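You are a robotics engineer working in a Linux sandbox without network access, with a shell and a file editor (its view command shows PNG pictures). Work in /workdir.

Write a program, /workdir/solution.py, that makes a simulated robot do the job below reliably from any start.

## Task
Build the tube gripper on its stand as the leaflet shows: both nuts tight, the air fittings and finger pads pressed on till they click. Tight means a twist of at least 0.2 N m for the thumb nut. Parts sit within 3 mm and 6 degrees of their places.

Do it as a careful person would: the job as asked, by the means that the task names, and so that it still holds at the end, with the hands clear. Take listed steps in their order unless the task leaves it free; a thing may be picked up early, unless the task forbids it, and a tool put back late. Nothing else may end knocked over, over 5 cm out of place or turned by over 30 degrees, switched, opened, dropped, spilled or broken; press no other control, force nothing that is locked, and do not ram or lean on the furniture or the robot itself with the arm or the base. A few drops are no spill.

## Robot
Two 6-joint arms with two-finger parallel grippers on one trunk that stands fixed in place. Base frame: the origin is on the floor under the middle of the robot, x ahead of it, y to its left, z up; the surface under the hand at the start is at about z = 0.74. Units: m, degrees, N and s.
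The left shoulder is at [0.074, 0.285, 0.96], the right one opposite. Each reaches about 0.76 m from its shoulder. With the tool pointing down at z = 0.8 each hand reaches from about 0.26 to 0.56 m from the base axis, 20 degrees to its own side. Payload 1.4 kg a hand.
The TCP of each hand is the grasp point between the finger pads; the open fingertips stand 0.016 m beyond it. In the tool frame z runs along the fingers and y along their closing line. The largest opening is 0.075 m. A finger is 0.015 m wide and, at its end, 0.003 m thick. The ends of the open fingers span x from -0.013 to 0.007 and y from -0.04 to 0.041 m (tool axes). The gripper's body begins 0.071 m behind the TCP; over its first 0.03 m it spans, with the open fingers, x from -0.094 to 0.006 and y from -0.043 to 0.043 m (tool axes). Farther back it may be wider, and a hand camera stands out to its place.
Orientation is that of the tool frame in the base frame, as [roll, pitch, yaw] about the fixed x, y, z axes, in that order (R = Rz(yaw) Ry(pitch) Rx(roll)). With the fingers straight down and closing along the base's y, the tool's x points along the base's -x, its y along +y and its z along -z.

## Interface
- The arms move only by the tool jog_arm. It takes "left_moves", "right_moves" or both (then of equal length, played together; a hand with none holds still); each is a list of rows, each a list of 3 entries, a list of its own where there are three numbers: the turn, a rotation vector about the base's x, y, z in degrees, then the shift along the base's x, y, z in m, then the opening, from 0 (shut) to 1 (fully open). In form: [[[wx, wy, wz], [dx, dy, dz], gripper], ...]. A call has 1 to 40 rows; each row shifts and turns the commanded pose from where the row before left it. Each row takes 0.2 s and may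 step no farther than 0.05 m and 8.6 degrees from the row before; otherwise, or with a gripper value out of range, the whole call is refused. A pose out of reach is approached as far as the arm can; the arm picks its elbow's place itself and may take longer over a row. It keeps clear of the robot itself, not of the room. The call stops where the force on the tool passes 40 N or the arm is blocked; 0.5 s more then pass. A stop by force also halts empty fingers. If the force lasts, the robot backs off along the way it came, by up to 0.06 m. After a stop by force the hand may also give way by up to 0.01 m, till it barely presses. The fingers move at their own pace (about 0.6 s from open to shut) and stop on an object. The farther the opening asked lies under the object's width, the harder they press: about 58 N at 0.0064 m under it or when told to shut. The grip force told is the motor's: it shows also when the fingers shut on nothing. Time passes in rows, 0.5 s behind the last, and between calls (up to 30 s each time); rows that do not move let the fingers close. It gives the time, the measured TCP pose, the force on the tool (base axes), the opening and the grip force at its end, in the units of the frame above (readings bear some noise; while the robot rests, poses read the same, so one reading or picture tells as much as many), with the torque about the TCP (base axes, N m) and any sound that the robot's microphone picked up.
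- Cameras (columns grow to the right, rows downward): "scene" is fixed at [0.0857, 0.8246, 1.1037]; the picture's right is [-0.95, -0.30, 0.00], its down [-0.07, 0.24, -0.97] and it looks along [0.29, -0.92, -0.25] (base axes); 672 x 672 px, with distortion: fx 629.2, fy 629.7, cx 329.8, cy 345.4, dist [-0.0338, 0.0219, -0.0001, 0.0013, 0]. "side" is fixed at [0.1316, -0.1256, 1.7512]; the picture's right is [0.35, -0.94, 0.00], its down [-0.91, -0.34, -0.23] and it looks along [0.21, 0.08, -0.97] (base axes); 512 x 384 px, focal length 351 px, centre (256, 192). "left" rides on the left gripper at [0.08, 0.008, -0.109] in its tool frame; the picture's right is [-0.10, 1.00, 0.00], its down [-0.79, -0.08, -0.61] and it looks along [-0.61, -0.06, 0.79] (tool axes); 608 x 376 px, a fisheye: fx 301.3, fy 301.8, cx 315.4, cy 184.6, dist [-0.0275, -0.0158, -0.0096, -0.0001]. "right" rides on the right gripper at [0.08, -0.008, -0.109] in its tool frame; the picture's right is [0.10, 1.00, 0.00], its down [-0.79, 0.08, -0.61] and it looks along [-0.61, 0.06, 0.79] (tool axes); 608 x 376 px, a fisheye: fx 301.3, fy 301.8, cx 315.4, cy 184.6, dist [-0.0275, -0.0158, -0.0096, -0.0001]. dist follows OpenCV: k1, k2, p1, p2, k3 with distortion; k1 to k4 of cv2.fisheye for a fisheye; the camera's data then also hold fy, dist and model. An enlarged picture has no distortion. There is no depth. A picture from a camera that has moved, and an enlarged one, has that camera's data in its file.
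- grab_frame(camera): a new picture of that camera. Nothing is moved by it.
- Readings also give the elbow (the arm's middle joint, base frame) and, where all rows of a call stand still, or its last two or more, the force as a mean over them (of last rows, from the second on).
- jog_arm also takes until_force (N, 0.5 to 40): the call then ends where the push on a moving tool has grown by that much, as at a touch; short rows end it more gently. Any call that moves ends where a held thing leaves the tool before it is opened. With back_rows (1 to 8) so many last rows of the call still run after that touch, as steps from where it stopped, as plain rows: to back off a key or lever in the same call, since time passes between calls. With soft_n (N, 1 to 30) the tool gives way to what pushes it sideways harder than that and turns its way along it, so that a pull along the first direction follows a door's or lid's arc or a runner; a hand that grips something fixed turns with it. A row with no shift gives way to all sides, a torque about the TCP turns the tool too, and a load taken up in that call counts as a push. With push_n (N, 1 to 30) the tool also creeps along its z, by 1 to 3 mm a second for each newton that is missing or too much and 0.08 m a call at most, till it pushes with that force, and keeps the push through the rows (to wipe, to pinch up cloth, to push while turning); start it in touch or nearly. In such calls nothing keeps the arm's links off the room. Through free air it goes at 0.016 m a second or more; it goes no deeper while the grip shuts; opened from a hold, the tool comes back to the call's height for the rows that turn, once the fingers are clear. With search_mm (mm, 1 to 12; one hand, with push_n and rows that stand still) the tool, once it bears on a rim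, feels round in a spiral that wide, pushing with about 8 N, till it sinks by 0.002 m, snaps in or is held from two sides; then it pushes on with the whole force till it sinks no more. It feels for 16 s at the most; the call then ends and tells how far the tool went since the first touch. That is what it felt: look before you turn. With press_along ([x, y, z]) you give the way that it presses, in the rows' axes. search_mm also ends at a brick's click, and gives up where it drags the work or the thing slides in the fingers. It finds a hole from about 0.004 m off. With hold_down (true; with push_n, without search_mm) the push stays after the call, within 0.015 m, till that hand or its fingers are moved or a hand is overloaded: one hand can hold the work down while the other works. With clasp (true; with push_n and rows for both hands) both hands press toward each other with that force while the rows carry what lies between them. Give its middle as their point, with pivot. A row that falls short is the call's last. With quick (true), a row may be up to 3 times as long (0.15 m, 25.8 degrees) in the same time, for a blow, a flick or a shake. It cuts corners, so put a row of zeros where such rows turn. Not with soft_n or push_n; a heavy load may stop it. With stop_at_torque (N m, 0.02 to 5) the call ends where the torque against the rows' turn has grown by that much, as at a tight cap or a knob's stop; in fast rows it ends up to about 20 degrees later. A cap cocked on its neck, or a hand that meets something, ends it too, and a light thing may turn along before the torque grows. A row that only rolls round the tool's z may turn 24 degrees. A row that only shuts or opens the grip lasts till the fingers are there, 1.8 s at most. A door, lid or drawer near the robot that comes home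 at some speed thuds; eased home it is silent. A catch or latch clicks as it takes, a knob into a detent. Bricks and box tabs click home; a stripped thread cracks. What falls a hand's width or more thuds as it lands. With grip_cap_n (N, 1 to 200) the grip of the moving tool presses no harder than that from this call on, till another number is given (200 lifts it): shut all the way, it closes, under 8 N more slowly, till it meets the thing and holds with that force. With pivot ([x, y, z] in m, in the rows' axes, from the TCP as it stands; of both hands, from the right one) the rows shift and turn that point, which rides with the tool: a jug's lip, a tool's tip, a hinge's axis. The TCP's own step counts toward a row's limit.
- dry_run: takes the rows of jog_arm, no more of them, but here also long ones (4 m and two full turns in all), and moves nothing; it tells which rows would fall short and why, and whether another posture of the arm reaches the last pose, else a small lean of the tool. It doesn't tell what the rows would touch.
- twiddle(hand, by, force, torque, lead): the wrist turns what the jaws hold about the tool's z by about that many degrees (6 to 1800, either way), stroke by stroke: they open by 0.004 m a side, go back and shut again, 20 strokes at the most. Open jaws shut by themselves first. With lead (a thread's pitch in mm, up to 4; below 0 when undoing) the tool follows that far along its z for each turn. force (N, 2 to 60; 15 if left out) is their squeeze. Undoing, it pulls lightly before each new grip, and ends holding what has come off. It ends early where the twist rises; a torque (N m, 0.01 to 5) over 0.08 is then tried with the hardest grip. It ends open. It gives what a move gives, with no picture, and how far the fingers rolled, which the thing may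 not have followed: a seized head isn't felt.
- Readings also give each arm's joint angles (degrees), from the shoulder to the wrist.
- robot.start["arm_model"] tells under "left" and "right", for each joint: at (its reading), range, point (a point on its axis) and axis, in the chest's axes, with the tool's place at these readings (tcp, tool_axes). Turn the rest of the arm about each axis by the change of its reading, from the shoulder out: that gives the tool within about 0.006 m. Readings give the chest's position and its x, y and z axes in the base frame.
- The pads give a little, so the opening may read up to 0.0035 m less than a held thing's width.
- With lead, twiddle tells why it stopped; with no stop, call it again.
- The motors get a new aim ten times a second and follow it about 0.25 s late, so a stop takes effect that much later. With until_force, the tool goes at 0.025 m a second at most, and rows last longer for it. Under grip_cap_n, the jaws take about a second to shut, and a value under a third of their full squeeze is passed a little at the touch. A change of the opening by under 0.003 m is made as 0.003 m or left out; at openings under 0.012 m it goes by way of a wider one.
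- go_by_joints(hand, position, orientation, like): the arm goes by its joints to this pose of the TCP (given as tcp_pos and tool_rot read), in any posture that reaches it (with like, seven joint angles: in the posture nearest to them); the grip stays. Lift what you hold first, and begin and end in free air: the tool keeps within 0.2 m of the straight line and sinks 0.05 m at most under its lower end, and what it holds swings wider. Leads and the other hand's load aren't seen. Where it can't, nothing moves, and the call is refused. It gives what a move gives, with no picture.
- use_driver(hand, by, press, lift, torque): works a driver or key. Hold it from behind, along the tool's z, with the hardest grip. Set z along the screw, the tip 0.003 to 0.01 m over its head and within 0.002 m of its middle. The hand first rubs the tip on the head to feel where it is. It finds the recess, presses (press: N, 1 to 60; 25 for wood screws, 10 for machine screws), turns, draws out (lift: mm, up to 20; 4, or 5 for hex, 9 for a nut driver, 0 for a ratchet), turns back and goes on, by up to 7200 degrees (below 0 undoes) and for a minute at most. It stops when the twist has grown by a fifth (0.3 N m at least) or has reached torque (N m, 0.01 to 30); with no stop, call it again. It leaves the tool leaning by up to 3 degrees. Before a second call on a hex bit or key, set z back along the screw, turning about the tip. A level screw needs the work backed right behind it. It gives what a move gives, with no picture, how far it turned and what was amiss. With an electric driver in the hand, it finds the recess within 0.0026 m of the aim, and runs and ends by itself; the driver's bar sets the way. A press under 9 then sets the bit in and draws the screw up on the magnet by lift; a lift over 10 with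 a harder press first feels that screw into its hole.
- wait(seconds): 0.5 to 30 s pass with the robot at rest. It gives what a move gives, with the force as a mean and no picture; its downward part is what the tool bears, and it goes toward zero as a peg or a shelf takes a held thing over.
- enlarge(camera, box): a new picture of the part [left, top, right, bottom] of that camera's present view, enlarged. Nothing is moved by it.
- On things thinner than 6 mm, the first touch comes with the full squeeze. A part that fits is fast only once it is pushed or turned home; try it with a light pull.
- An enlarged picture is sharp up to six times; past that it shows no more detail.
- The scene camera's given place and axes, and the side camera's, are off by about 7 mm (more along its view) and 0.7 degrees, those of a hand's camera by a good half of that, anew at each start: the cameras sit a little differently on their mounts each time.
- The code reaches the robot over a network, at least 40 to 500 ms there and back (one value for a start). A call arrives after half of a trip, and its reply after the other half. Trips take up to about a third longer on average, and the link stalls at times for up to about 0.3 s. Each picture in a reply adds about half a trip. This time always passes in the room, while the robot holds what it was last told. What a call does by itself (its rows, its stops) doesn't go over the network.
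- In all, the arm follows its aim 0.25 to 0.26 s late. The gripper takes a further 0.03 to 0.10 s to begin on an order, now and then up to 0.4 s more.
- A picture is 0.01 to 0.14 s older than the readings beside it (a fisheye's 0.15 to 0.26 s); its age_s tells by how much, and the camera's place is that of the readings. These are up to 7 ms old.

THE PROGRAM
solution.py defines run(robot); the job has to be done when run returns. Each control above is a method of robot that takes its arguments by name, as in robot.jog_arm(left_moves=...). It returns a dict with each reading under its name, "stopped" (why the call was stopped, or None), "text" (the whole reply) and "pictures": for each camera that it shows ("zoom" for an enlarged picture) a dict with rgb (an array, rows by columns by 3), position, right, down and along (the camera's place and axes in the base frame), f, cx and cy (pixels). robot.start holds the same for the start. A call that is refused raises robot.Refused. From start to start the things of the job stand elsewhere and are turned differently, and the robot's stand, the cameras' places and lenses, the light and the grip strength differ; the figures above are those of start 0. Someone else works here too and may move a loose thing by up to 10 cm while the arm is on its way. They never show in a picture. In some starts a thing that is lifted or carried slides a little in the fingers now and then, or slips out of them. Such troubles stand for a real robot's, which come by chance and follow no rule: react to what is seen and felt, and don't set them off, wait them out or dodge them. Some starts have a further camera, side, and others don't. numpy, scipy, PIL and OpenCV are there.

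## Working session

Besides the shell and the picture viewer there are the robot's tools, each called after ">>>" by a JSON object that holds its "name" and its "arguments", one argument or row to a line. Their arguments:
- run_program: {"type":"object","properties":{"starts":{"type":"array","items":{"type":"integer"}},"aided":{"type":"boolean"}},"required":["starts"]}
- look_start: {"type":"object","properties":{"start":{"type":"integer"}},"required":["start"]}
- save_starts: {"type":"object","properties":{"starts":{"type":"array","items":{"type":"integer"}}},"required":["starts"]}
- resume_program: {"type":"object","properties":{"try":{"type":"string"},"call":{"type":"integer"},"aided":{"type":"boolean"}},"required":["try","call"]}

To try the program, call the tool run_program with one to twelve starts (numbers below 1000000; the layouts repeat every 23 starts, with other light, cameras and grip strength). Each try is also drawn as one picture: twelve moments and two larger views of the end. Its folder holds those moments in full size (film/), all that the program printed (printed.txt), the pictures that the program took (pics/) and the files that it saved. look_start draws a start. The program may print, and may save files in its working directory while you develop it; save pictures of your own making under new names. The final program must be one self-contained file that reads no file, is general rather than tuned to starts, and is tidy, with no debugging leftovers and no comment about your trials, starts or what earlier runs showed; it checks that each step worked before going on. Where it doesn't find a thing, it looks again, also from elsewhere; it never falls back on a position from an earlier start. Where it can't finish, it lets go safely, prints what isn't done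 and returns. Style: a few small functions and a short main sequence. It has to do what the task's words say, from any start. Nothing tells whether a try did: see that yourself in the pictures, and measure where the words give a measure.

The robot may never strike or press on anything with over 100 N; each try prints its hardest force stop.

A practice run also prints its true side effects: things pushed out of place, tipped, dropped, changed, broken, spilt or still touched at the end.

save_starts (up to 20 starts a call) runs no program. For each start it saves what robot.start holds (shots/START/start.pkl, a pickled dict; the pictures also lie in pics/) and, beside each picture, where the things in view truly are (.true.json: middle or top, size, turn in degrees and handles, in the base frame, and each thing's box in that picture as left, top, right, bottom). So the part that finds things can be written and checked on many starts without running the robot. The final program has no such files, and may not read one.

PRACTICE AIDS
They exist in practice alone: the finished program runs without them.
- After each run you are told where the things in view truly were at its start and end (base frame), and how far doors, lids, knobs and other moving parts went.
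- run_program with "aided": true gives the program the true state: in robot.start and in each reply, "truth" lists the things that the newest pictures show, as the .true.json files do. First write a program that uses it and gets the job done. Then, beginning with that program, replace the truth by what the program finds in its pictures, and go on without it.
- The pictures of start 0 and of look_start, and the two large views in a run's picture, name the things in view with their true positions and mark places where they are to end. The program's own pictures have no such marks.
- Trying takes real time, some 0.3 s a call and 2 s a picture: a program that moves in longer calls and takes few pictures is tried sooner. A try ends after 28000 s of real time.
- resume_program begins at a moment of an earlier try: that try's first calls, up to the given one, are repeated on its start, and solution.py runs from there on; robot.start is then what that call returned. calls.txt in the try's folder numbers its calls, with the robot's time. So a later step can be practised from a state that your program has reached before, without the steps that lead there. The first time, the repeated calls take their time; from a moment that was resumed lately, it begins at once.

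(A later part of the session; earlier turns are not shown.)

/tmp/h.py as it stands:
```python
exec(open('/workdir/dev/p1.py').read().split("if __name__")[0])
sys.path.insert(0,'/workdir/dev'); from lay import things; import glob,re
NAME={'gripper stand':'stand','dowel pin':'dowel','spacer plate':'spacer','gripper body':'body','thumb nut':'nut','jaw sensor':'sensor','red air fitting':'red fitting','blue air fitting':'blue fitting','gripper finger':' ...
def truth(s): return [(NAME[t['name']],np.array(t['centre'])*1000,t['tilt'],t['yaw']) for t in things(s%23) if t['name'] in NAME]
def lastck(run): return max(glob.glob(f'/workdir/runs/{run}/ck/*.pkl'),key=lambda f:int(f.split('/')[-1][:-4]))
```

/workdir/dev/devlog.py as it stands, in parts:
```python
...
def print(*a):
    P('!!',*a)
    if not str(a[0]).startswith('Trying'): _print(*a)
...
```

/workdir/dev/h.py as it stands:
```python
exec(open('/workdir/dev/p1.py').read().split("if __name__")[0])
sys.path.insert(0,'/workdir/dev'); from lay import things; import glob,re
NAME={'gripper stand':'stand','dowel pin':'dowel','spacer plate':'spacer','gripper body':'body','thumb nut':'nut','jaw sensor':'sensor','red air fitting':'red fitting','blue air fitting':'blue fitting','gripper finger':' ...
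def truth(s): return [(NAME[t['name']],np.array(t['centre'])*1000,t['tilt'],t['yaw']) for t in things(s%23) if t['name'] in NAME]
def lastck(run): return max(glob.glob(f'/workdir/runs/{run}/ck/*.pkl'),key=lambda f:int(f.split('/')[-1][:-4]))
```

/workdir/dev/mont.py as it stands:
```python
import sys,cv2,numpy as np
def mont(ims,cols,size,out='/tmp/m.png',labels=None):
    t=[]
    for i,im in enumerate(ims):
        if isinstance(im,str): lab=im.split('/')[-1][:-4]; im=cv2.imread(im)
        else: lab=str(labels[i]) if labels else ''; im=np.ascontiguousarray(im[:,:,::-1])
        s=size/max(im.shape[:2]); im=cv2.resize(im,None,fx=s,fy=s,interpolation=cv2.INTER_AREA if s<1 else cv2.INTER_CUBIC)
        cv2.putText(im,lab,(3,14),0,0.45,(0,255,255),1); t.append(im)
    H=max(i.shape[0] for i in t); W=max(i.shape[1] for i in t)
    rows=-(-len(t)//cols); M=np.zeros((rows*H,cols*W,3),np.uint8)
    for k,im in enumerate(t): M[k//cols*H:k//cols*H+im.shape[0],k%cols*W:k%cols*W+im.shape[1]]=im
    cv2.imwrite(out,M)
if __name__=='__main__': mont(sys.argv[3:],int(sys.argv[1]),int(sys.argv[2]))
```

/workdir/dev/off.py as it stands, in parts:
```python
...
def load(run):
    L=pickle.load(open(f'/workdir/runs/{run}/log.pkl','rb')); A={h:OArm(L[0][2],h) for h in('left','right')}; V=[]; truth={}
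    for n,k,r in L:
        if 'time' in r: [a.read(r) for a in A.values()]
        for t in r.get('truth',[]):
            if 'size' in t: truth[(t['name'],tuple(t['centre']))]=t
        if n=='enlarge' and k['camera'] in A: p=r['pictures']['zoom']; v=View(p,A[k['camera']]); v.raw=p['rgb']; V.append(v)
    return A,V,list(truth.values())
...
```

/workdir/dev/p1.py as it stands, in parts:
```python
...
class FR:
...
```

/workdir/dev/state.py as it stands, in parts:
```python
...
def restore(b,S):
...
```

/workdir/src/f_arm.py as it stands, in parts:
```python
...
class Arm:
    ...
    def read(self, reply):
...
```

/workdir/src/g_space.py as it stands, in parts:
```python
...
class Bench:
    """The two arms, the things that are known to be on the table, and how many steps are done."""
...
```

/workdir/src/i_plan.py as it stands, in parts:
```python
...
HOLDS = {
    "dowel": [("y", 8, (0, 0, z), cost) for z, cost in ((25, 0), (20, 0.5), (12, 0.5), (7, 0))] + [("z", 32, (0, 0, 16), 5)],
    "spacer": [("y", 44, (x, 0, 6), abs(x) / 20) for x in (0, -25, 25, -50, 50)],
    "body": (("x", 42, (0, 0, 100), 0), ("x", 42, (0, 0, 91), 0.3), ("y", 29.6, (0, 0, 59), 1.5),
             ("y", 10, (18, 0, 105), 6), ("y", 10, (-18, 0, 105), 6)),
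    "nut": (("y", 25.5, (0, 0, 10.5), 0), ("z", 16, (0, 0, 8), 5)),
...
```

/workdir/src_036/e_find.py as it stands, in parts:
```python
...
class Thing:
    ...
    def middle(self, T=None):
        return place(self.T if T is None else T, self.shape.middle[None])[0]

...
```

View /tmp/m.png

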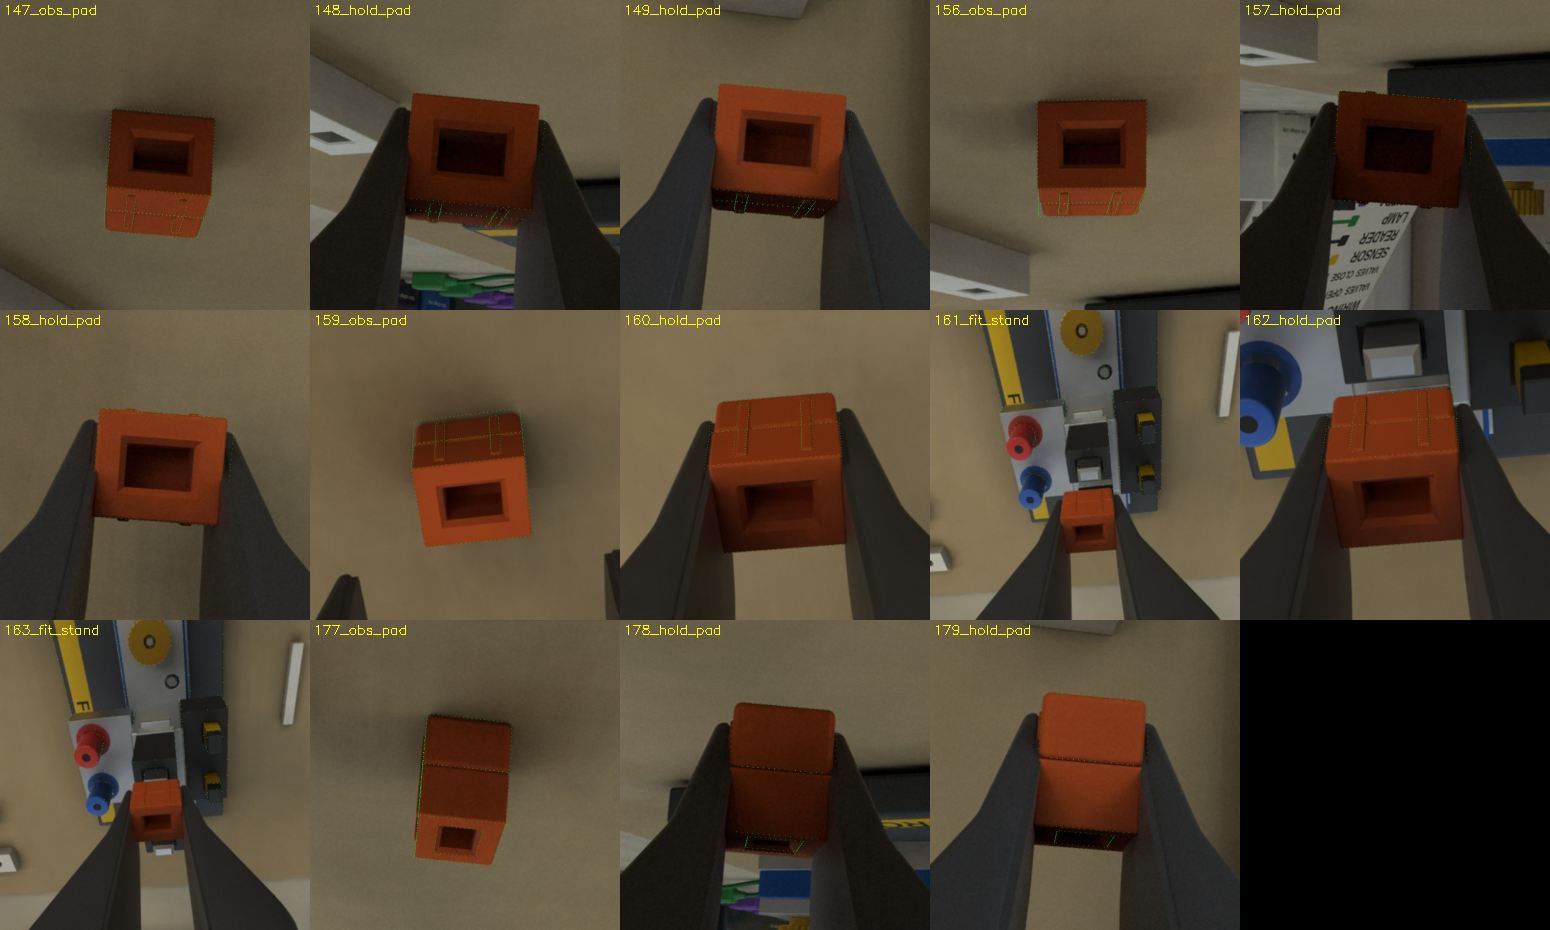

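```bash
cd /workdir; grep "pad" runs/037_start25/log.txt | cut -c1-250 | head -12; python - <<'E'
exec(open('/workdir/dev/h.py').read())
print([t for t in truth(25) if t[0]=='pad'])
E
cat src/d_vision.py; ls runs/037_start25/s | grep pad | sort -n | head
```

```text
[123 235s c72] inspect pad True v 38 [522.9  76.8 760.8] moved 4.3 tilt 90.0 sup 0.63 col 0.98 credit 0.23
[130 252s c75] inspect pad True v 40 [496.1 -92.6 752.9] moved 8.2 tilt 177.0 sup 0.96 col 0.84 credit 0.54
[814 1525s c173] CHECK step 12 pad 814
[814 1525s c175] plan pad [523.  77. 761.] left skew [-0.  0. -0.] w 20 open 31.0 36.0 tilt 15.0 15.0 q [-25.  62.  59.  45.   6.   7.] [-47.  42.  96.  37.  18.  69.] ('stage', array([339.,   3., 758.]), np.float64(90.0))
[817 1533s c175]    obs pad v 144 sup 0.68 col 0.99 turn [ 0.  -2.9  0.1] shift [ 0.6 -1.3 -0.3]
[825 1541s c176]    hold pad v 145 sup 0.29 col 0.96 turn [-0.6 -2.2  0.6] shift [-2.  -0.2  2.3]
[828 1547s c176]    hold pad v 146 sup 0.63 col 0.97 turn [-0.1 -0.1  0.1] shift [-0.  0. -0.]
[834 1554s c179] plan pad [333.  -4. 760.] right skew [-0. -0. -0.] w 20 open 36.0 36.0 tilt 45.0 45.0 q [ 44.  28. 138. -32. -12. -12.] [ 15.  46. 119.  -0. -43. 110.] ('stage', array([395., -52., 750.]), np.float64(0.0))
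[838 1567s c179]    obs pad v 147 sup 0.80 col 0.86 turn [ 0.6 -1.3  0.6] shift [ 1.6  4.1 -0.2]
[847 1577s c179]    hold pad v 148 sup 0.80 col 0.66 turn [-0.2  0.5 -0.5] shift [-1.2  0.1 -0.7]
[850 1584s c179]    hold pad v 149 sup 0.85 col 0.86 turn [ 0.1 -0.1  0. ] shift [-0.  -0.   0.1]
[858 1595s c180]    hold pad v 150 sup 0.80 col 0.68 turn [-0. -0. -0.] shift [-0.1  0.1 -0. ]
[('pad', array([500., -92., 750.]), 180, -89.0), ('pad', array([525.,  76., 758.]), 90, -35.0)]
# ---------------------------------------------------------------- seeing

def ramp(value, zero, one):
    return np.clip((value - zero) / (one - zero), 0, 1)


def tones(rgb, board):
    """Redness, blueness and lightness, as logarithms relative to the colour of the board."""
    r, g, b = np.moveaxis(np.log((rgb + 8) / (board + 8)), -1, 0)
    return r - g, b - g, (r + g + b) / 3


def colours(rgb, board):
    """How well pixels agree with each of the kit's colours."""
    red, blue, light = tones(rgb, board)
    plain = ramp(abs(red + 0.1), 0.3, 0.2) * ramp(abs(blue - 0.15), 0.35, 0.25)
    brass = ramp(blue, -0.1, -0.35) * ramp(red, 0.45, 0.3)
    return np.array([0 * red, plain * ramp(blue, 0.05, 0.18), plain * ramp(light, -0.2, -0.6), brass, brass,
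                     ramp(red, 0.3, 0.45) * ramp(blue, -0.08, -0.2), ramp(red, 0.2, 0.4) * ramp(blue, -0.18, -0.06),
                     ramp(blue, 0.38, 0.55)])


class View:
    """An enlarged picture of a hand camera, with the arm's state when it was taken."""

    def __init__(self, picture, arm):
        self.rgb = cv2.GaussianBlur(picture["rgb"].astype(np.float32), (0, 0), 0.9)
        self.f, self.centre = picture["f"], np.array([picture["cx"], picture["cy"]]) - 0.5
        self.arm, self.q, self.width = arm, arm.q.copy(), arm.width
        self.locate()

    def locate(self):
        self.tool = self.arm.tool(self.q)
        self.camera = self.tool @ self.arm.mount
        self.eye, self.layers = self.camera[:3, 3], {}
        self.hand = [planes - [0, 0, 0, 1.2] for planes in hand(round(self.width)).planes_at(self.tool)[:-3]]

    def pixels(self, points):
        c = (points - self.eye) @ self.camera[:3, :3]
        return self.centre + self.f * c[..., :2] / c[..., 2:].clip(1)

    def points(self, pixels, z):
        """Where the rays of pixels meet the height z."""
        rays = np.c_[pixels - self.centre, np.full(len(pixels), self.f)] @ self.camera[:3, :3].T
        return self.eye + rays * ((z - self.eye[2]) / rays[:, 2].clip(max=-1))[:, None]

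    def zoom(self, point):
        """Pixels to a millimetre at that point."""
        return self.f / max(20, (point - self.eye) @ self.camera[:3, 2])

    def frames(self, points):
        return (abs(self.pixels(points) / self.rgb.shape[1::-1] - 0.5) < 0.49).all(1)

    def shows(self, points, blockers=()):
        inside = self.frames(points)
        inside[inside] = ~hidden(self.hand + list(blockers), points[inside], self.eye)
        return inside

    def sample(self, pixels):
        return cv2.remap(self.rgb, pixels.astype(np.float32), None, cv2.INTER_LINEAR, borderMode=cv2.BORDER_REPLICATE)

    def maps(self, scale):
        """The shrunken picture as maps from 0 to 255: one for each colour, then edges of eight directions."""
        if scale not in self.layers:
            small = cv2.resize(self.rgb, None, fx=1 / scale, fy=1 / scale, interpolation=cv2.INTER_AREA)
            level = 8 * (small.mean(2, keepdims=True) + 30)
            gx, gy = cv2.Sobel(small, -1, 1, 0) / level, cv2.Sobel(small, -1, 0, 1) / level
            cos, sin = (gx * gx - gy * gy).sum(2), 2 * (gx * gy).sum(2)
            strength, turn = 1 - 1 / (1 + np.hypot(cos, sin) / 0.02 ** 2), np.arctan2(sin, cos)
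            edges = [cv2.GaussianBlur(strength * np.cos(turn - k * np.pi / 4).clip(0) ** 2, (0, 0), 0.7)
                     for k in range(8)]
            stack = np.uint8(255 * np.concatenate([colours(small, self.arm.board_colour), edges]))
            self.layers[scale] = np.pad(stack, ((0, 0), (40, 40), (40, 40)))
        return self.layers[scale]


def outline(view, shape, T, blockers, most=700):
    """The edge points that the view shows: in the shape's frame, as pixels, with their normals and lengths there."""
    points, along, first, second = np.hsplit(shape.edges, 4)
    sight = place(inv(T), view.eye[None]) - points
    a, b = (sight * first).sum(1) > 0, (sight * second).sum(1) > 0
    rounded = abs((first * second).sum(1) - 0.95) < 0.0495
    keep = np.flatnonzero(np.where(rounded, a ^ b, a | b) & view.frames(place(T, points)))
    skip = 1 + len(keep) // most
    keep = keep[::skip][view.shows(place(T, points[keep[::skip]]), shape.planes_at(T) + list(blockers))]
    pixels = view.pixels(place(T, points[keep]))
    tangent = view.pixels(place(T, points[keep] + along[keep])) - pixels
    return points[keep], pixels, unit(tangent[:, ::-1] * [-1, 1]), norm(tangent, axis=1) * shape.step * skip


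def patches(view, shape, T, blockers, most=120):
    """Pixels at which the view should show the shape's coloured faces, and those colours."""
    points, normals, colour = place(T, shape.faces[:, :3]), shape.faces[:, 3:6] @ T[:3, :3].T, shape.faces[:, 6]
    area = np.cumsum((unit(view.eye - points) * normals).sum(1).clip(0) * (colour != ANY) * view.frames(points))
    keep = np.searchsorted(area, np.linspace(0, area[-1], most + 2)[1:-1] if area[-1] else [])
    keep = keep[view.shows(points[keep], shape.planes_at(T) + list(blockers))]
    return view.pixels(points[keep]), colour[keep].astype(int)


def slide(view, shape, T, reach, blockers=(), grain=1.0):
    """Shifts a pose across the view, by up to reach, to where edges and colours match best. Gives match and pose."""
    _, pixels, normals, lengths = outline(view, shape, T, blockers, 200)
    if len(pixels) < 12:
        return 0, T
    zoom = view.zoom(place(T, shape.middle[None])[0])
    scale = int(2 ** np.clip(max(round(np.log2(zoom * grain)), np.ceil(np.log2(zoom * reach / 38))), 0, 4))
    r = min(39, int(reach * zoom / scale) + 1)
    windows = np.lib.stride_tricks.sliding_window_view(view.maps(scale), (2 * r + 1,) * 2, (1, 2))

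    def match(pixels, layers, weights):
        u, v = ((pixels + 0.5) // scale).astype(int).T + 40 - r
        return np.tensordot(np.float32(weights / (255 * weights.sum() + 1e-9)), windows[layers, v, u], 1)

    spots, colour = patches(view, shape, T, blockers, 60)
    total = match(pixels, 8 + np.round(heading(normals) / 22.5).astype(int) % 8, lengths)
    total += 0.5 * match(spots, colour, np.ones(len(spots)))
    _, best, _, spot = cv2.minMaxLoc(total)
    return best, at(*view.camera[:3, :2] @ (np.array(spot) - r) * scale / zoom) @ T


def search(view, shape, T, reach, blockers=()):
    """The three shifts of a pose, by up to reach in any direction, at which its edges match best."""
    points, _, normals, lengths = outline(view, shape, T, blockers, 200)
    if len(points) < 12:
        return []
    points = place(T, points)
    scale = int(2 ** np.clip(round(np.log2(view.zoom(points.mean(0)) * reach / 8)), 0, 4))
    shifts = np.mgrid[-6:7, -6:7, -6:7:1.5].reshape(3, -1).T @ facing(points.mean(0) - view.eye)[:3, :3].T * reach / 6
    maps, found = view.maps(scale), []
    u, v = ((view.pixels(points + shifts[:, None]) + 0.5) // scale + 40).clip(0, np.array(maps.shape[:0:-1]) - 1).astype(int).T
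    total = lengths @ maps[8 + np.round(heading(normals) / 22.5).astype(int)[:, None] % 8, v, u]
    for _ in range(3):
        found.append(at(*shifts[total.argmax()]) @ T)
        total[norm(shifts - shifts[total.argmax()], axis=1) < reach / 2.5] = 0
    return found


def seek_edges(view, pixels, normals, reach):
    """For each pixel, the offset to the likeliest edge along its normal and how clear that edge is."""
    steps = np.arange(-reach - 2, reach + 3)
    line = pixels[:, None] + steps[:, None] * normals[:, None]
    profile = sum(view.sample(line + side * normals[:, None, ::-1] * [-1, 1]) for side in (-1.5, 0, 1.5)) / 3
    slope = norm(profile[:, 2:] - profile[:, :-2], axis=2) / 2
    contrast = slope[:, 1:-1] / (profile[:, 2:-2].mean(2) + 30)
    peaks = (slope[:, 1:-1] >= slope[:, 2:]) & (slope[:, 1:-1] >= slope[:, :-2])
    merit = peaks * (contrast.clip(max=0.06) + 0.1 * contrast) * np.exp(-(steps[2:-2] / reach) ** 2)
    i, j = np.arange(len(pixels)), merit.argmax(1)
    a, b, c = slope[i, j], slope[i, j + 1], slope[i, j + 2]
    offset = steps[j + 2] + np.clip((a - c) / (2 * (a - 2 * b + c) - 1e-9), -0.5, 0.5)
    return offset, peaks[i, j] * ramp(contrast[i, j], 0.008, 0.03)


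Fit = collections.namedtuple("Fit", "merit support colour T cov")


def refine(view, shape, T, prior, cov, blockers=(), reaches=(8, 5, 3, 2)):
    """Fits a shape's pose to the edges in a view, from T, given a prior pose and its covariance."""
    trust = inv(cov)
    for reach in reaches:
        points, pixels, normals, lengths = outline(view, shape, T, blockers)
        if len(points) < 12:
            return Fit(-1e9, 0, 0, prior, cov)
        offset, clear = seek_edges(view, pixels, normals, reach)
        relative = inv(view.camera) @ T
        c = place(relative, points)
        push = view.f / c[:, 2:] * np.c_[normals, -(normals * c[:, :2]).sum(1) / c[:, 2]] @ relative[:3, :3]
        J, step, pull = np.c_[np.radians(np.cross(points, push)), push], np.zeros(6), trust @ gap(T, prior)
        share = lengths * min(1 / 8, 80 / lengths.sum())
        for _ in range(6):
            weight = share * clear / (1 + ((offset - J @ step) / (0.25 * reach + 0.3)) ** 2)
            total = J.T * weight @ J + trust
            step = solve(total, J.T * weight @ offset + pull)
        T = T @ nudge(step)
    zoom = view.zoom(place(T, shape.middle[None])[0])
    support = np.average(clear * np.exp(-((offset - J @ step) / max(1, 0.3 * zoom)) ** 2), weights=lengths)
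    spots, colour = patches(view, shape, T, blockers)
    agreement = 1
    if len(spots):
        votes = colours(view.sample(spots[None])[0], view.arm.board_colour)[colour, np.arange(len(spots))]
        agreement = min(votes.mean(), 0.2 + votes[colour == colour.max()].mean() + (shape.radius > 50))
    return Fit((support + 0.5 * agreement - 0.7) * lengths.sum() / zoom, support, agreement, T, inv(total))


def spread(turn, shift):
    """The covariance of a pose that is known to within a turn and a shift."""
    return np.diag(np.r_[turn * np.ones(3), shift * np.ones(3)] ** 2)


038_pad.jpg
040_pad.jpg
144_obs_pad.jpg
145_hold_pad.jpg
146_hold_pad.jpg
147_obs_pad.jpg
148_hold_pad.jpg
149_hold_pad.jpg
150_hold_pad.jpg
151_obs_pad.jpg
```

```bash
cd /workdir; rm -f /tmp/m.png; python dev/mont.py 5 310 runs/037_start25/s/{038,144,145,146}_* runs/037_start25/v/{37,38,39}.png runs/037_start15/s/*sensor* 2>&1 | tail -1; awk -F'[][ ]' '{n=$2+0} (n>=530&&n<=560)||(n>=650&&n<=780)' runs/037_start15/log.txt | cut -c1-235 | grep -v "fit stand" | head -60
```

```text
[537 952s c168]     push [-0. -0. -2.] left [0.3 0.2 0.8] F [8.1, 4.5, 1.2] w 24.3
[538 953s c168]     push [-0. -0. -5.] left [0.7 1.6 4.3] F [-9.3, -4.8, 7.0] w 24.3
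[539 954s c168]     push [-0. -0. -2.] left [ 0.2  0.6 -1.7] F [8.8, 4.6, -0.4] w 24.3
[542 958s c168]    > stopped in row 2 (right hand): the force on the tool passed its limit at 40 N (the readings are from after the stop); the commanded pose is now the measured one
[542 958s c168] - recover
[542 958s c168] !! Trying again: the right arm stopped: stopped in row 2 (right hand): the force on the tool passed its limit at 40 N (the readings are from after the stop); the commanded pose is now the measured one
[546 963s c168]    anchor before [ 0.1  2.2 -1.8  0.8  0.1  0.2] after [ 0.1  0.2 -1.4  0.3 -0.  -0.2]
[549 971s c169] sighted nut [-0.5 -0.4  0.3 -0.1  0.2  5.6]
[549 971s c169] - screw
[650 1254s c177]    hold sensor v 114 sup 0.89 col 1.00 turn [ 0.   0.  -0.1] shift [ 0. -0.  0.]
[655 1259s c177]     push [-0. -0. -2.] left [ 0.1  0.2 -1.1] F [1.3, -0.6, 0.7] w 9.0
[656 1261s c177]     push [-0. -0. -5.] left [-0.1 -0.8  7.5] F [-0.5, -0.3, 4.8] w 9.0
[657 1262s c177]     push [-0. -0. -6.] left [-2.6  0.3  5.4] F [-8.4, 2.6, 6.3] w 9.0
[658 1263s c177]     push [-0. -0. -7.] left [-1.6 -2.   5.6] F [4.4, -1.8, 9.3] w 9.0
[659 1264s c177]     push [-0. -0. -8.] left [ 2.3 -1.8  5.5] F [5.0, -0.6, 10.8] w 9.0
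[660 1266s c177]     push [-0. -0. -2.] left [-1.1 -1.4 -0.4] F [1.0, 0.1, 1.5] w 9.0
[666 1275s c178] sighted sensor [ 0.4 -0.3  0.1 -0.5 -0.1  0.7]
[666 1275s c178] DONE sensor failures 0 80s
[666 1275s c178] CHECK step 7 sensor 666
[666 1275s c178] - insert
[666 1275s c180] plan sensor [532. -66. 773.] right skew [ 0. -0. -0.] w 8 open 24.0 24.0 tilt 28.0 30.0 q [ 15.  59.  68.  42. -29. 102.] [ 23.  42. 102.  36. -30.  74.] ('stage', array([360., -54., 750.]), np.float64(0.0))
[666 1275s c180] - pick
[670 1286s c180]    obs sensor v 117 sup 0.87 col 0.20 turn [ 0. -0. -0.] shift [0. 0. 0.]
[676 1296s c181] inspect sensor True v 119 [533.9 -67.8 772.8] moved 2.8 tilt 1.0 sup 0.86 col 0.88 credit 0.22
[684 1311s c182]    hold sensor v 120 sup 0.95 col 0.22 turn [-0. -0. -0.] shift [0. 0. 0.]
[684 1311s c182] - put_down
[687 1315s c182]    hold sensor v 121 sup 0.96 col 0.62 turn [0.2 1.8 0.1] shift [0.4 0.2 0.3]
[690 1318s c182]     push [-0.  -0.  -1.5] left [-0.7  0.2  1.4] F [-2.3, -1.8, 3.9] w 7.3
[693 1322s c183] plan sensor [360. -55. 774.] left skew [ 0.  0. -0.] w 10 open 26.0 21.0 tilt 15.0 15.0 q [-48.  52.  69.  61.  16.  98.] [-20.  47.  63.  67. -13. -77.] final
[693 1322s c183] - pick
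[697 1334s c183]    obs sensor v 122 sup 0.20 col 0.32 turn [ 0.  0. -0.] shift [0. 0. 0.]
[703 1345s c186] inspect sensor True v 124 [329.9 -67.6 753.3] moved 38.7 tilt 102.0 sup 0.91 col 0.98 credit 0.40
[703 1345s c188] plan sensor [330. -68. 753.] right skew [-0. 12. -6.] w 10 open 29.5 26.0 tilt 59.0 45.0 q [ 51.  35. 164. -82.  14. -15.] [ 24.  62.  72.  48. -45.  74.] ('stage', array([409.,  17., 750.]), np.float64(0.0))
[703 1345s c188] - pick
[707 1361s c189]    obs sensor v 125 sup 0.87 col 0.97 turn [3.8 1.3 3.3] shift [1.6 3.9 1. ]
[719 1374s c189]    hold sensor v 126 sup 0.38 col 0.41 turn [15.2  3.9  3.4] shift [1.3 1.9 1.5]
[719 1374s c189] - put_down
[725 1385s c190]    hold sensor v 128 sup 0.80 col 0.86 turn [-7.6 -0.5  0.1] shift [ 2.4 -1.1  0. ]
[727 1388s c190]     push [-0.  -0.  -1.5] left [ 1.7 -1.   1.1] F [-1.5, -1.3, 4.0] w 8.8
[730 1392s c191] plan sensor [410.  16. 773.] left skew [-0.  0.  0.] w 10 open 26.0 21.0 tilt 15.0 15.0 q [-37.  44.  86.  36.   7.  17.] [-20.  47.  63.  67. -13. -77.] final
[730 1392s c191] - pick
[734 1403s c191]    obs sensor v 130 sup 0.09 col 0.42 turn [-0.  0.  0.] shift [0. 0. 0.]
[743 1420s c199] inspect sensor True v 133 [404.3  39.5 756.1] moved 29.7 tilt 86.0 sup 0.88 col 0.96 credit 0.43
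[743 1420s c200] plan sensor [404.  40. 756.] left skew [ 0. 24. -3.] w 10 open 20.0 26.0 tilt 41.0 45.0 q [-25.  35. 120.  -2.  33.  40.] [-27.  36. 128.  15. -43.  89.] ('stage', array([403., 293., 750.]), np.float64(0.0))
[743 1420s c200] - pick
[746 1429s c201]    obs sensor v 134 sup 0.50 col 0.51 turn [ 0.8  0.3 -0. ] shift [ 0.8 -0.7 -0.7]
[750 1435s c201] - recover
[750 1435s c201] !! Trying again: the fingers do not get down beside the sensor
[752 1438s c201] - survey
[759 1452s c202] inspect sensor False v 136 [ 533.5 -110.   772. ] moved 0.0 tilt 0.0 sup 0.21 col 0.00 credit -0.49
[762 1455s c203] inspect sensor False v 137 [534.4 -65.1 772. ] moved 0.0 tilt 0.0 sup 0.20 col 0.00 credit -0.49
[768 1464s c205] inspect sensor True v 139 [406.   36.7 755.8] moved 10.5 tilt 90.0 sup 0.82 col 0.93 credit 0.35
[768 1464s c205] - insert
[768 1464s c207] plan sensor [406.  37. 756.] right skew [ 1. 12. -5.] w 10 open 24.0 26.0 tilt 15.0 15.0 q [ 38.  50.  86.  32. -15. 111.] [  7.  34. 117.  22. -16.  90.] ('stage', array([ 404., -221.,  754.]), np.float64(90.0))
[768 1464s c207] - pick
[771 1475s c207]    obs sensor v 140 sup 0.58 col 0.86 turn [-5.1  1.2 -0.3] shift [-1.   2.3  0.8]
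[776 1481s c207] - recover
[776 1481s c207] !! Trying again: the fingers do not get down beside the sensor
[778 1484s c207] - survey
```

View /tmp/m.png

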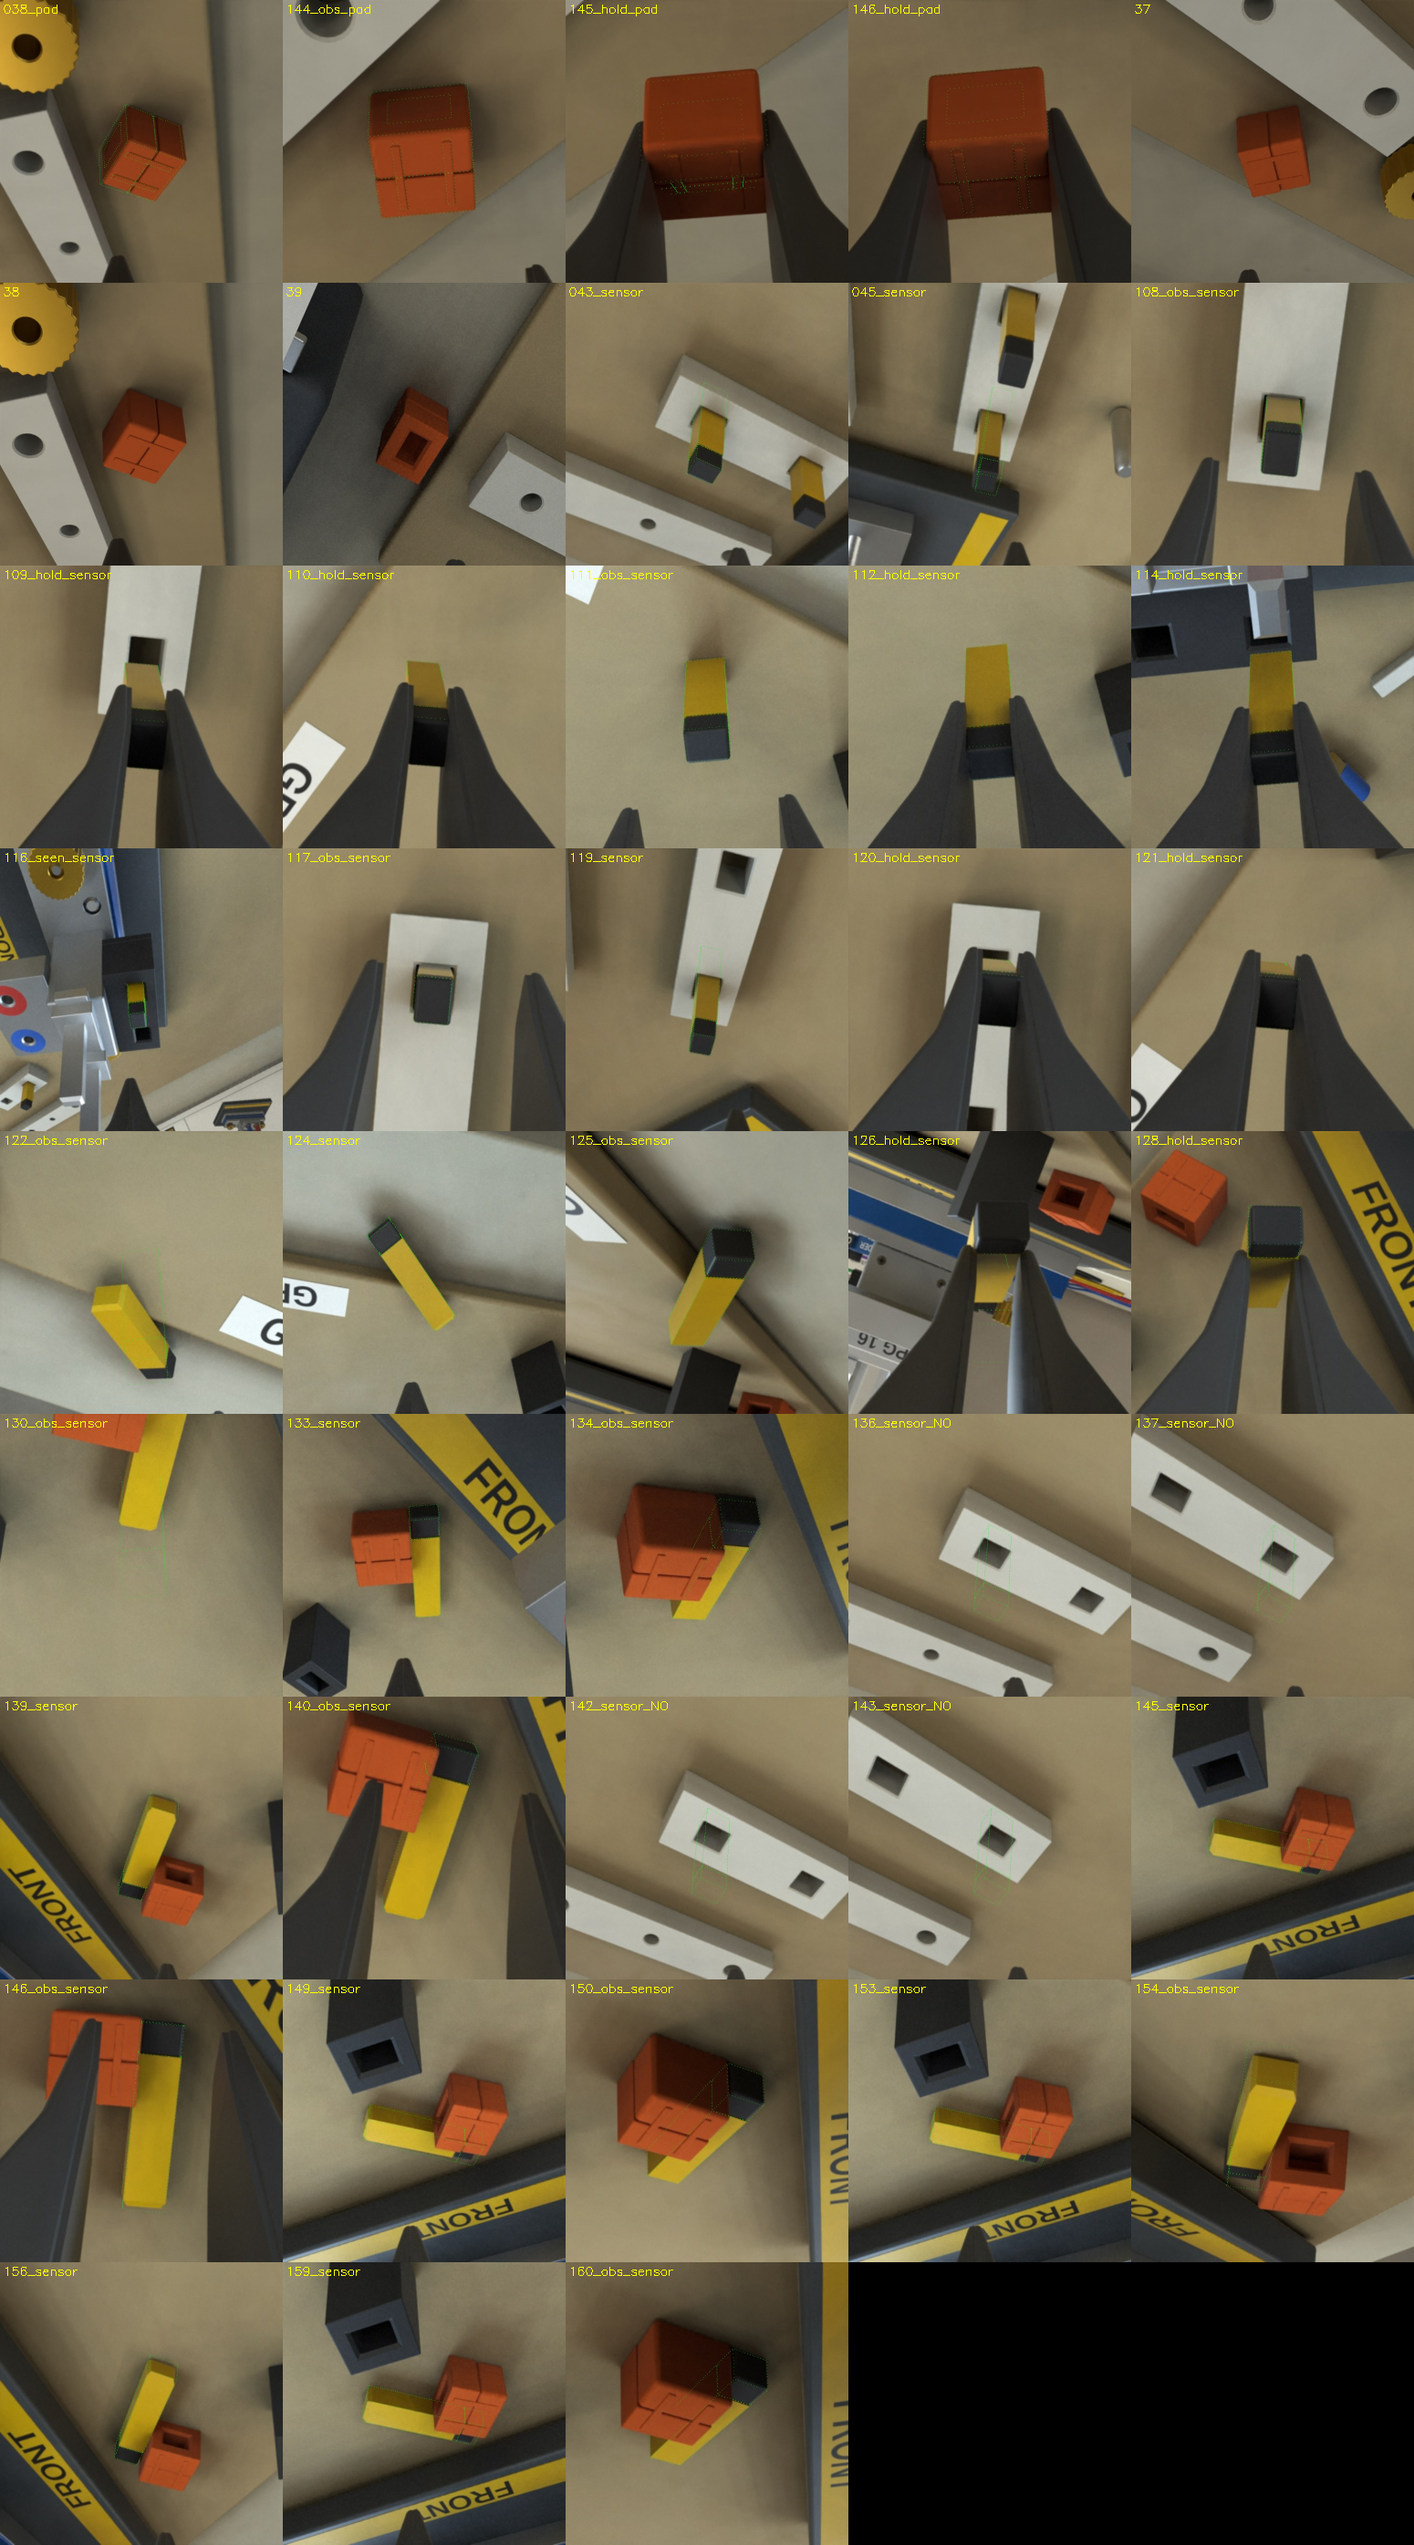

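```bash
cd /workdir; cat dev/raw.py; for s in 1 6 15 17 19 25; do grep -B3 "> stopped" runs/037_start$s/log.txt | grep -v "^--" | cut -c1-120 | sed "s/^/$s /" | grep -v "recover\|Trying"; done | head -50
```

```text
# python dev/raw.py RUN from to : raw calls
import sys,pickle,numpy as np
np.set_printoptions(suppress=True,precision=1,linewidth=200)
def calls(run):
    f=open(f'/workdir/runs/{run}/log.pkl','rb'); L=[]
    while True:
        try: L.append(pickle.load(f))
        except Exception: return L
if __name__=='__main__':
  L=calls(sys.argv[1])
  for i in range(int(sys.argv[2]),int(sys.argv[3])+1):
    n,k,r=L[i]
    if n!='jog_arm': continue
    s='left' if 'left_moves' in k else 'right'; m=k[s+'_moves']
    print(i,'%.1f'%r['time'],s[0],len(m),'d',(1000*np.sum([x[1] for x in m],0)),'o%.0f'%(m[-1][2]*75),'p',1000*np.array(r[s+'_tcp_pos']),'F',np.array(r[s+'_ft_force']),'T',r[s+'_wrist_torque'],'w%.1f'%(1000*r[s+'_width']),(r['stopped'] or '')[:40],r.get('heard') or '')
1 [721 1336s c225] sighted nut [-0.6 -0.6  0.  -0.   0.3  5. ]
1 [721 1336s c225] - screw
1 [724 1344s c226]    fit stand v 178 sup 0.42 col 0.77 turn [ 0.  -0.2  0.3] shift [-1.7  2.6  0.7]
1 [750 1476s c227]    > stopped in row 16 (left hand): the held thing left the tool; the commanded pose is now the measure
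1 [756 1506s c227]    > stopped in row 16 (left hand): the held thing left the tool; the commanded pose is now the measure
1 [759 1521s c228]    > stopped in row 16 (left hand): the held thing left the tool; the commanded pose is now the measure
1 [1040 1943s c266]    obs pad v 227 sup 0.65 col 0.90 turn [-0.5  0.4  0.3] shift [0.3 0.3 3.6]
1 [1048 1952s c267]    hold pad v 228 sup 0.75 col 0.88 turn [-0.9  0.3 -1.2] shift [ 0.4 -0.6  2.3]
1 [1048 1952s c267] - put_down
1 [1049 1955s c267]    > stopped in row 10 (left hand): the force on the tool passed its limit at 40 N (the readings are f
6 [168 320s c106]    obs body v 51 sup 0.73 col 0.89 turn [-0.2 -0.1  0.2] shift [-0.4 -0.7  0.4]
6 [179 330s c107]    hold body v 52 sup 0.72 col 0.92 turn [-0.2 -0.  -0.1] shift [ 0.2  0.2 -0.2]
6 [179 330s c107] - put_down
6 [180 334s c107]    > stopped in row 7 (left hand): the held thing left the tool; the commanded pose is now the measured 
15 [472 772s c159] sighted nut [-0.5  1.  -0.1 -0.3  0.8  5.9]
15 [472 772s c159] - screw
15 [475 778s c161]    fit stand v 98 sup 0.53 col 0.87 turn [-0.2  0.1  0.5] shift [ 0.8  2.2 -0.2]
15 [496 870s c162]    > stopped in row 10 (left hand): the force on the tool passed its limit at 40 N (the readings are fro
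15 [537 952s c168]     push [-0. -0. -2.] left [0.3 0.2 0.8] F [8.1, 4.5, 1.2] w 24.3
15 [538 953s c168]     push [-0. -0. -5.] left [0.7 1.6 4.3] F [-9.3, -4.8, 7.0] w 24.3
15 [539 954s c168]     push [-0. -0. -2.] left [ 0.2  0.6 -1.7] F [8.8, 4.6, -0.4] w 24.3
15 [542 958s c168]    > stopped in row 2 (right hand): the force on the tool passed its limit at 40 N (the readings are fro
17 [273 432s c115] - pick
17 [276 437s c115]    obs spacer v 71 sup 0.74 col 0.99 turn [-1.1  0.  -0.2] shift [-1.4  0.1  0.2]
17 [285 446s c116]    hold spacer v 72 sup 0.86 col 0.99 turn [-0.2  0.2 -0.1] shift [-0.3 -0.1 -0.4]
17 [286 449s c116]    > stopped in row 4 (left hand): the held thing left the tool; the commanded pose is now the measured 
19 [546 910s c182] - pick
19 [549 919s c183]    obs nut v 138 sup 0.87 col 0.96 turn [-0.  -0.9  0.3] shift [2.6 2.9 4.5]
19 [560 930s c183]    hold nut v 139 sup 0.92 col 0.80 turn [-0.1 -0.2 -0.1] shift [ 1.9 -0.1 -2.1]
19 [561 933s c183]    > stopped in row 5 (left hand): the held thing left the tool; the commanded pose is now the measured 
25 [847 1577s c179]    hold pad v 148 sup 0.80 col 0.66 turn [-0.2  0.5 -0.5] shift [-1.2  0.1 -0.7]
25 [847 1577s c179] - put_down
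25 [850 1584s c179]    hold pad v 149 sup 0.85 col 0.86 turn [ 0.1 -0.1  0. ] shift [-0.  -0.   0.1]
25 [851 1585s c179]    > stopped in row 1 (right hand): the force on the tool passed its limit at 44 N (the readings are fr
25 [1067 1880s c204]    hold pad v 178 sup 0.76 col 0.84 turn [-0.1 -0.2 -0. ] shift [-1.7  0.1  1. ]
25 [1067 1880s c204] - put_down
25 [1070 1888s c204]    hold pad v 179 sup 0.87 col 0.86 turn [ 0.9 -0.   0. ] shift [ 0.4 -0.  -1. ]
25 [1071 1889s c204]    > stopped in row 1 (right hand): the force on the tool passed its limit at 42 N (the readings are f
25 [1221 2081s c214]    hold pad v 195 sup 0.85 col 0.87 turn [0.5 0.  0. ] shift [-1.9 -0.3  1.2]
25 [1221 2081s c214] - put_down
25 [1224 2089s c214]    hold pad v 196 sup 0.91 col 0.87 turn [-0.2  0.  -0. ] shift [ 0.2 -0.1 -0.1]
25 [1225 2091s c214]    > stopped in row 1 (right hand): the force on the tool passed its limit at 40 N (the readings are f
```

```bash
cd /workdir; awk -F'[][ ]' '{n=$2+0} (n>=630&&n<=665)' runs/037_start11/log.txt | cut -c1-260; grep "inspect red" runs/037_start11/log.txt | head -3;  grep "plan_haul" runs/037_start11/log.txt; grep "pad" runs/037_start15/log.txt | cut -c1-250 | head; python - <<'E'
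exec(open('/workdir/dev/h.py').read())
print([t for t in truth(15) if t[0]=='pad'], [t for t in truth(11) if t[0][0]=='r'])
b=restore(Bench(FR()),pickle.load(open(lastck('037_start15'),'rb'))); print([(t.kind,t.middle().round()) for t in b.things if t.kind in HOLDS])
E
```

```text
[631 1209s c171]     push [-0. -0. -2.] left [-1.4  0.1 -4.4] F [-12.7, 5.3, -2.1] w 9.2
[632 1211s c171]     push [-0. -0. -5.] left [-1.4  0.1  1.7] F [-11.5, 3.6, 2.5] w 9.2
[633 1212s c171]     push [-0. -0. -2.] left [-1.6 -0.4  0.3] F [10.7, -2.7, 2.9] w 9.2
[639 1218s c171]    fit stand v 117 sup 0.70 col 0.82 turn [0.  0.2 0. ] shift [-0.6 -0.4 -0.3]
[639 1218s c171] sighted sensor [-0.1  0.2 -0.5  0.1 -0.  -0.3]
[639 1218s c172] DONE sensor failures 0 59s
[639 1218s c172] CHECK step 8 red fitting 639
[639 1218s c172] - insert
[639 1218s c175] plan red fitting [618.  93. 760.] left skew [-24.   2.   0.] w 13.7 open 29.2 29.7 tilt 25.0 0.0 q [-11.  nan  nan  nan  24. -34.] [-54.  42.  97.  39.   3.  96.] ('stage', array([365.,  13., 757.]), np.float64(90.0))
[639 1218s c175] - pick
[642 1227s c176]    obs red fitting v 118 sup 0.76 col 0.84 turn [ 0.3  0.4 -0.7] shift [-0.2 -0.6  0.6]
[650 1237s c176] - recover
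[650 1237s c176] !! Trying again: the fingers missed the red fitting
[652 1240s c176] - survey
[111 207s c74] inspect red fitting True v 34 [617.6  92.8 759.6] moved 13.5 tilt 90.0 sup 0.71 col 0.86 credit 0.30
[124 239s c74] inspect pad True v 38 [364.5  92.4 758.6] moved 3.1 tilt 89.0 sup 0.79 col 0.96 credit 0.39
[131 255s c77] inspect pad True v 40 [344.3 210.6 758.5] moved 2.7 tilt 90.0 sup 0.78 col 0.98 credit 0.38
[164 328s c95] plan_haul now 26.5 cost 2.9 (-1, 170) 200 ['body', 'blue fitting', 'pad', 'nut', 'finger']
[207 404s c115] plan pad [365.  92. 759.] left skew [-0. -0. -0.] w 20 open 36.0 36.0 tilt 1.0 0.0 q [-36.  43.  95.  43.   1.  26.] [-42.  45.  91.  44.   2.  43.] final
[210 410s c115]    obs pad v 57 sup 0.85 col 0.99 turn [-0.7  2.   0.6] shift [-1.1 -1.4  0.2]
[220 421s c115]    hold pad v 58 sup 0.76 col 0.94 turn [-0.2  0.9  0.4] shift [ 0.1 -0.1  0.8]
[223 424s c115]    hold pad v 59 sup 0.76 col 0.95 turn [-0.   0.2  0. ] shift [0. 0. 0.]
[('pad', array([369.,  93., 758.]), 90, -47.0), ('pad', array([346., 212., 758.]), 90, 177.0)] [('red fitting', array([619.,  89., 757.]), 91, 18.0)]
[('red fitting', array([ 495., -220.,  758.])), ('blue fitting', array([520., 255., 761.])), ('pad', array([361.,  55., 758.])), ('pad', array([344., 211., 759.])), ('sensor', array([532., -66., 773.])), ('finger', array([461., 280., 769.])), ('finger', array([365.,   0., 768.]))]
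```

```bash
cd /workdir; python dev/raw.py 037_start11 640 651 | cut -c1-170; python dev/raw.py 037_start25 848 853 | cut -c1-190;  python dev/raw.py 037_start1 1046 1050 | cut -c1-190; python dev/raw.py 037_start15 539 543 | cut -c1-190; rm -f /tmp/m.png; python dev/mont.py 4 330 runs/037_start11/s/118_* runs/037_start11/v/119.png runs/037_start25/v/149.png runs/037_start1/v/228.png
```

```text
640 1226.0 l 13 d [ 82.7  11.5 -81.8] o29 p [595.  136.5 878.5] F [ 1.6 -0.6  1.9] T [0.03, 0.02, 0.0] w28.8  
643 1228.8 l 4 d [ 22.5 -24.5 -69.5] o29 p [616.7 116.7 808.4] F [-9.3  1.1 -0.1] T [0.01, -0.01, -0.03] w28.8  
644 1229.6 l 1 d [ 0.5 -1.6 -1.6] o29 p [618.6 114.5 806.9] F [-4.9  0.7 -0.8] T [0.0, -0.03, -0.03] w28.8  
645 1231.4 l 6 d [  9.5 -10.5 -30.1] o29 p [630.5 101.9 779.6] F [-9.9  2.5  0.8] T [0.02, -0.06, 0.01] w28.8  
646 1232.3 l 1 d [-1.9  1.  -2.3] o29 p [629.7 102.1 779. ] F [-12.5   2.9   1.9] T [-0.05, -0.06, -0.05] w28.8  
647 1233.2 l 1 d [-1.3  0.8 -1.9] o29 p [630.7 102.8 779.8] F [10.5 -1.1  0.5] T [0.06, 0.07, 0.03] w28.8  
648 1234.2 l 1 d [0 0 0] o0 p [632.8 101.  785.2] F [ 1.6 -0.3  1.2] T [-0.08, -0.03, -0.03] w0.0  
649 1235.6 l 3 d [ 8.4 -2.8 15.4] o29 p [632.5 101.5 783.4] F [-3.9  0.8  0.8] T [-0.03, -0.02, -0.02] w28.8  
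650 1237.2 l 5 d [-26.8  28.5  74.9] o29 p [605.5 127.2 857.3] F [12.  -2.  -0.2] T [0.0, 0.04, -0.03] w28.8  
651 1238.5 l 3 d [-0.5 -2.3 -2.8] o29 p [604.2 127.  855.4] F [-10.2   1.3  -1.5] T [-0.01, -0.01, -0.02] w28.8  
848 1582.3 r 22 d [ 64.8 -53.9 -24.2] o0 p [417.9 -51.4 846.6] F [-13.5  -7.6  28.4] T [-3.22, -0.35, -1.23] w18.6  
851 1584.9 r 1 d [  0.   0. -17.] o0 p [418.6 -52.4 855.3] F [ 1.3 -2.3  4.2] T [-0.5, 0.04, -0.12] w18.6 stopped in row 1 (right hand): the force 
852 1585.8 r 1 d [0. 0. 0.] o0 p [418.8 -52.3 855.1] F [-0.3 -1.7  5.3] T [-0.59, 0.06, -0.18] w18.6  
853 1586.8 r 1 d [-0.7 -0.1 10.1] o0 p [418.5 -51.8 854.9] F [ 2.4 -0.9 -0.7] T [0.04, -0.03, 0.01] w18.6  
1046 1951.1 l 3 d [-0.5  1.2 45.1] o0 p [666.9 150.6 802. ] F [ 4.2 -0.6 -1.1] T [-0.02, 0.02, 0.0] w18.2  
1049 1955.4 l 15 d [-313.2 -157.6  -11.1] o0 p [607.6  71.1 789. ] F [-7.8  4.7  2. ] T [-0.01, -0.08, 0.04] w18.2 stopped in row 10 (left hand): the force 
1050 1956.4 l 1 d [0. 0. 0.] o0 p [605.   72.7 787. ] F [-2.1  0.   0.7] T [-0.01, -0.08, 0.01] w18.2  
539 954.4 r 3 d [ 5.   7.7 25. ] o0 p [518.4  99.5 839.1] F [ 8.8  4.6 -0.4] T [0.05, -0.17, -0.04] w24.3  
540 955.5 r 2 d [ 2.6  4.7 12.3] o0 p [519.5  99.8 839.8] F [-0.6 -0.3  2.4] T [-0.02, -0.11, 0.02] w24.3  
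541 957.0 r 3 d [1.7 1.9 2.2] o42 p [521.9 101.8 846.8] F [-8.9 -4.4  0.8] T [0.05, -0.06, 0.0] w41.3  
542 958.4 r 2 d [ 0.2 -0.2 25. ] o42 p [521.6  99.2 851. ] F [11.6  5.5 -2.2] T [-0.04, 0.07, 0.03] w41.3 stopped in row 2 (right hand): the force 
543 959.8 r 3 d [0. 0. 0.] o42 p [516.8  96.5 838.7] F [10.1  4.3 -0.3] T [-0.02, 0.07, -0.05] w41.3  
```

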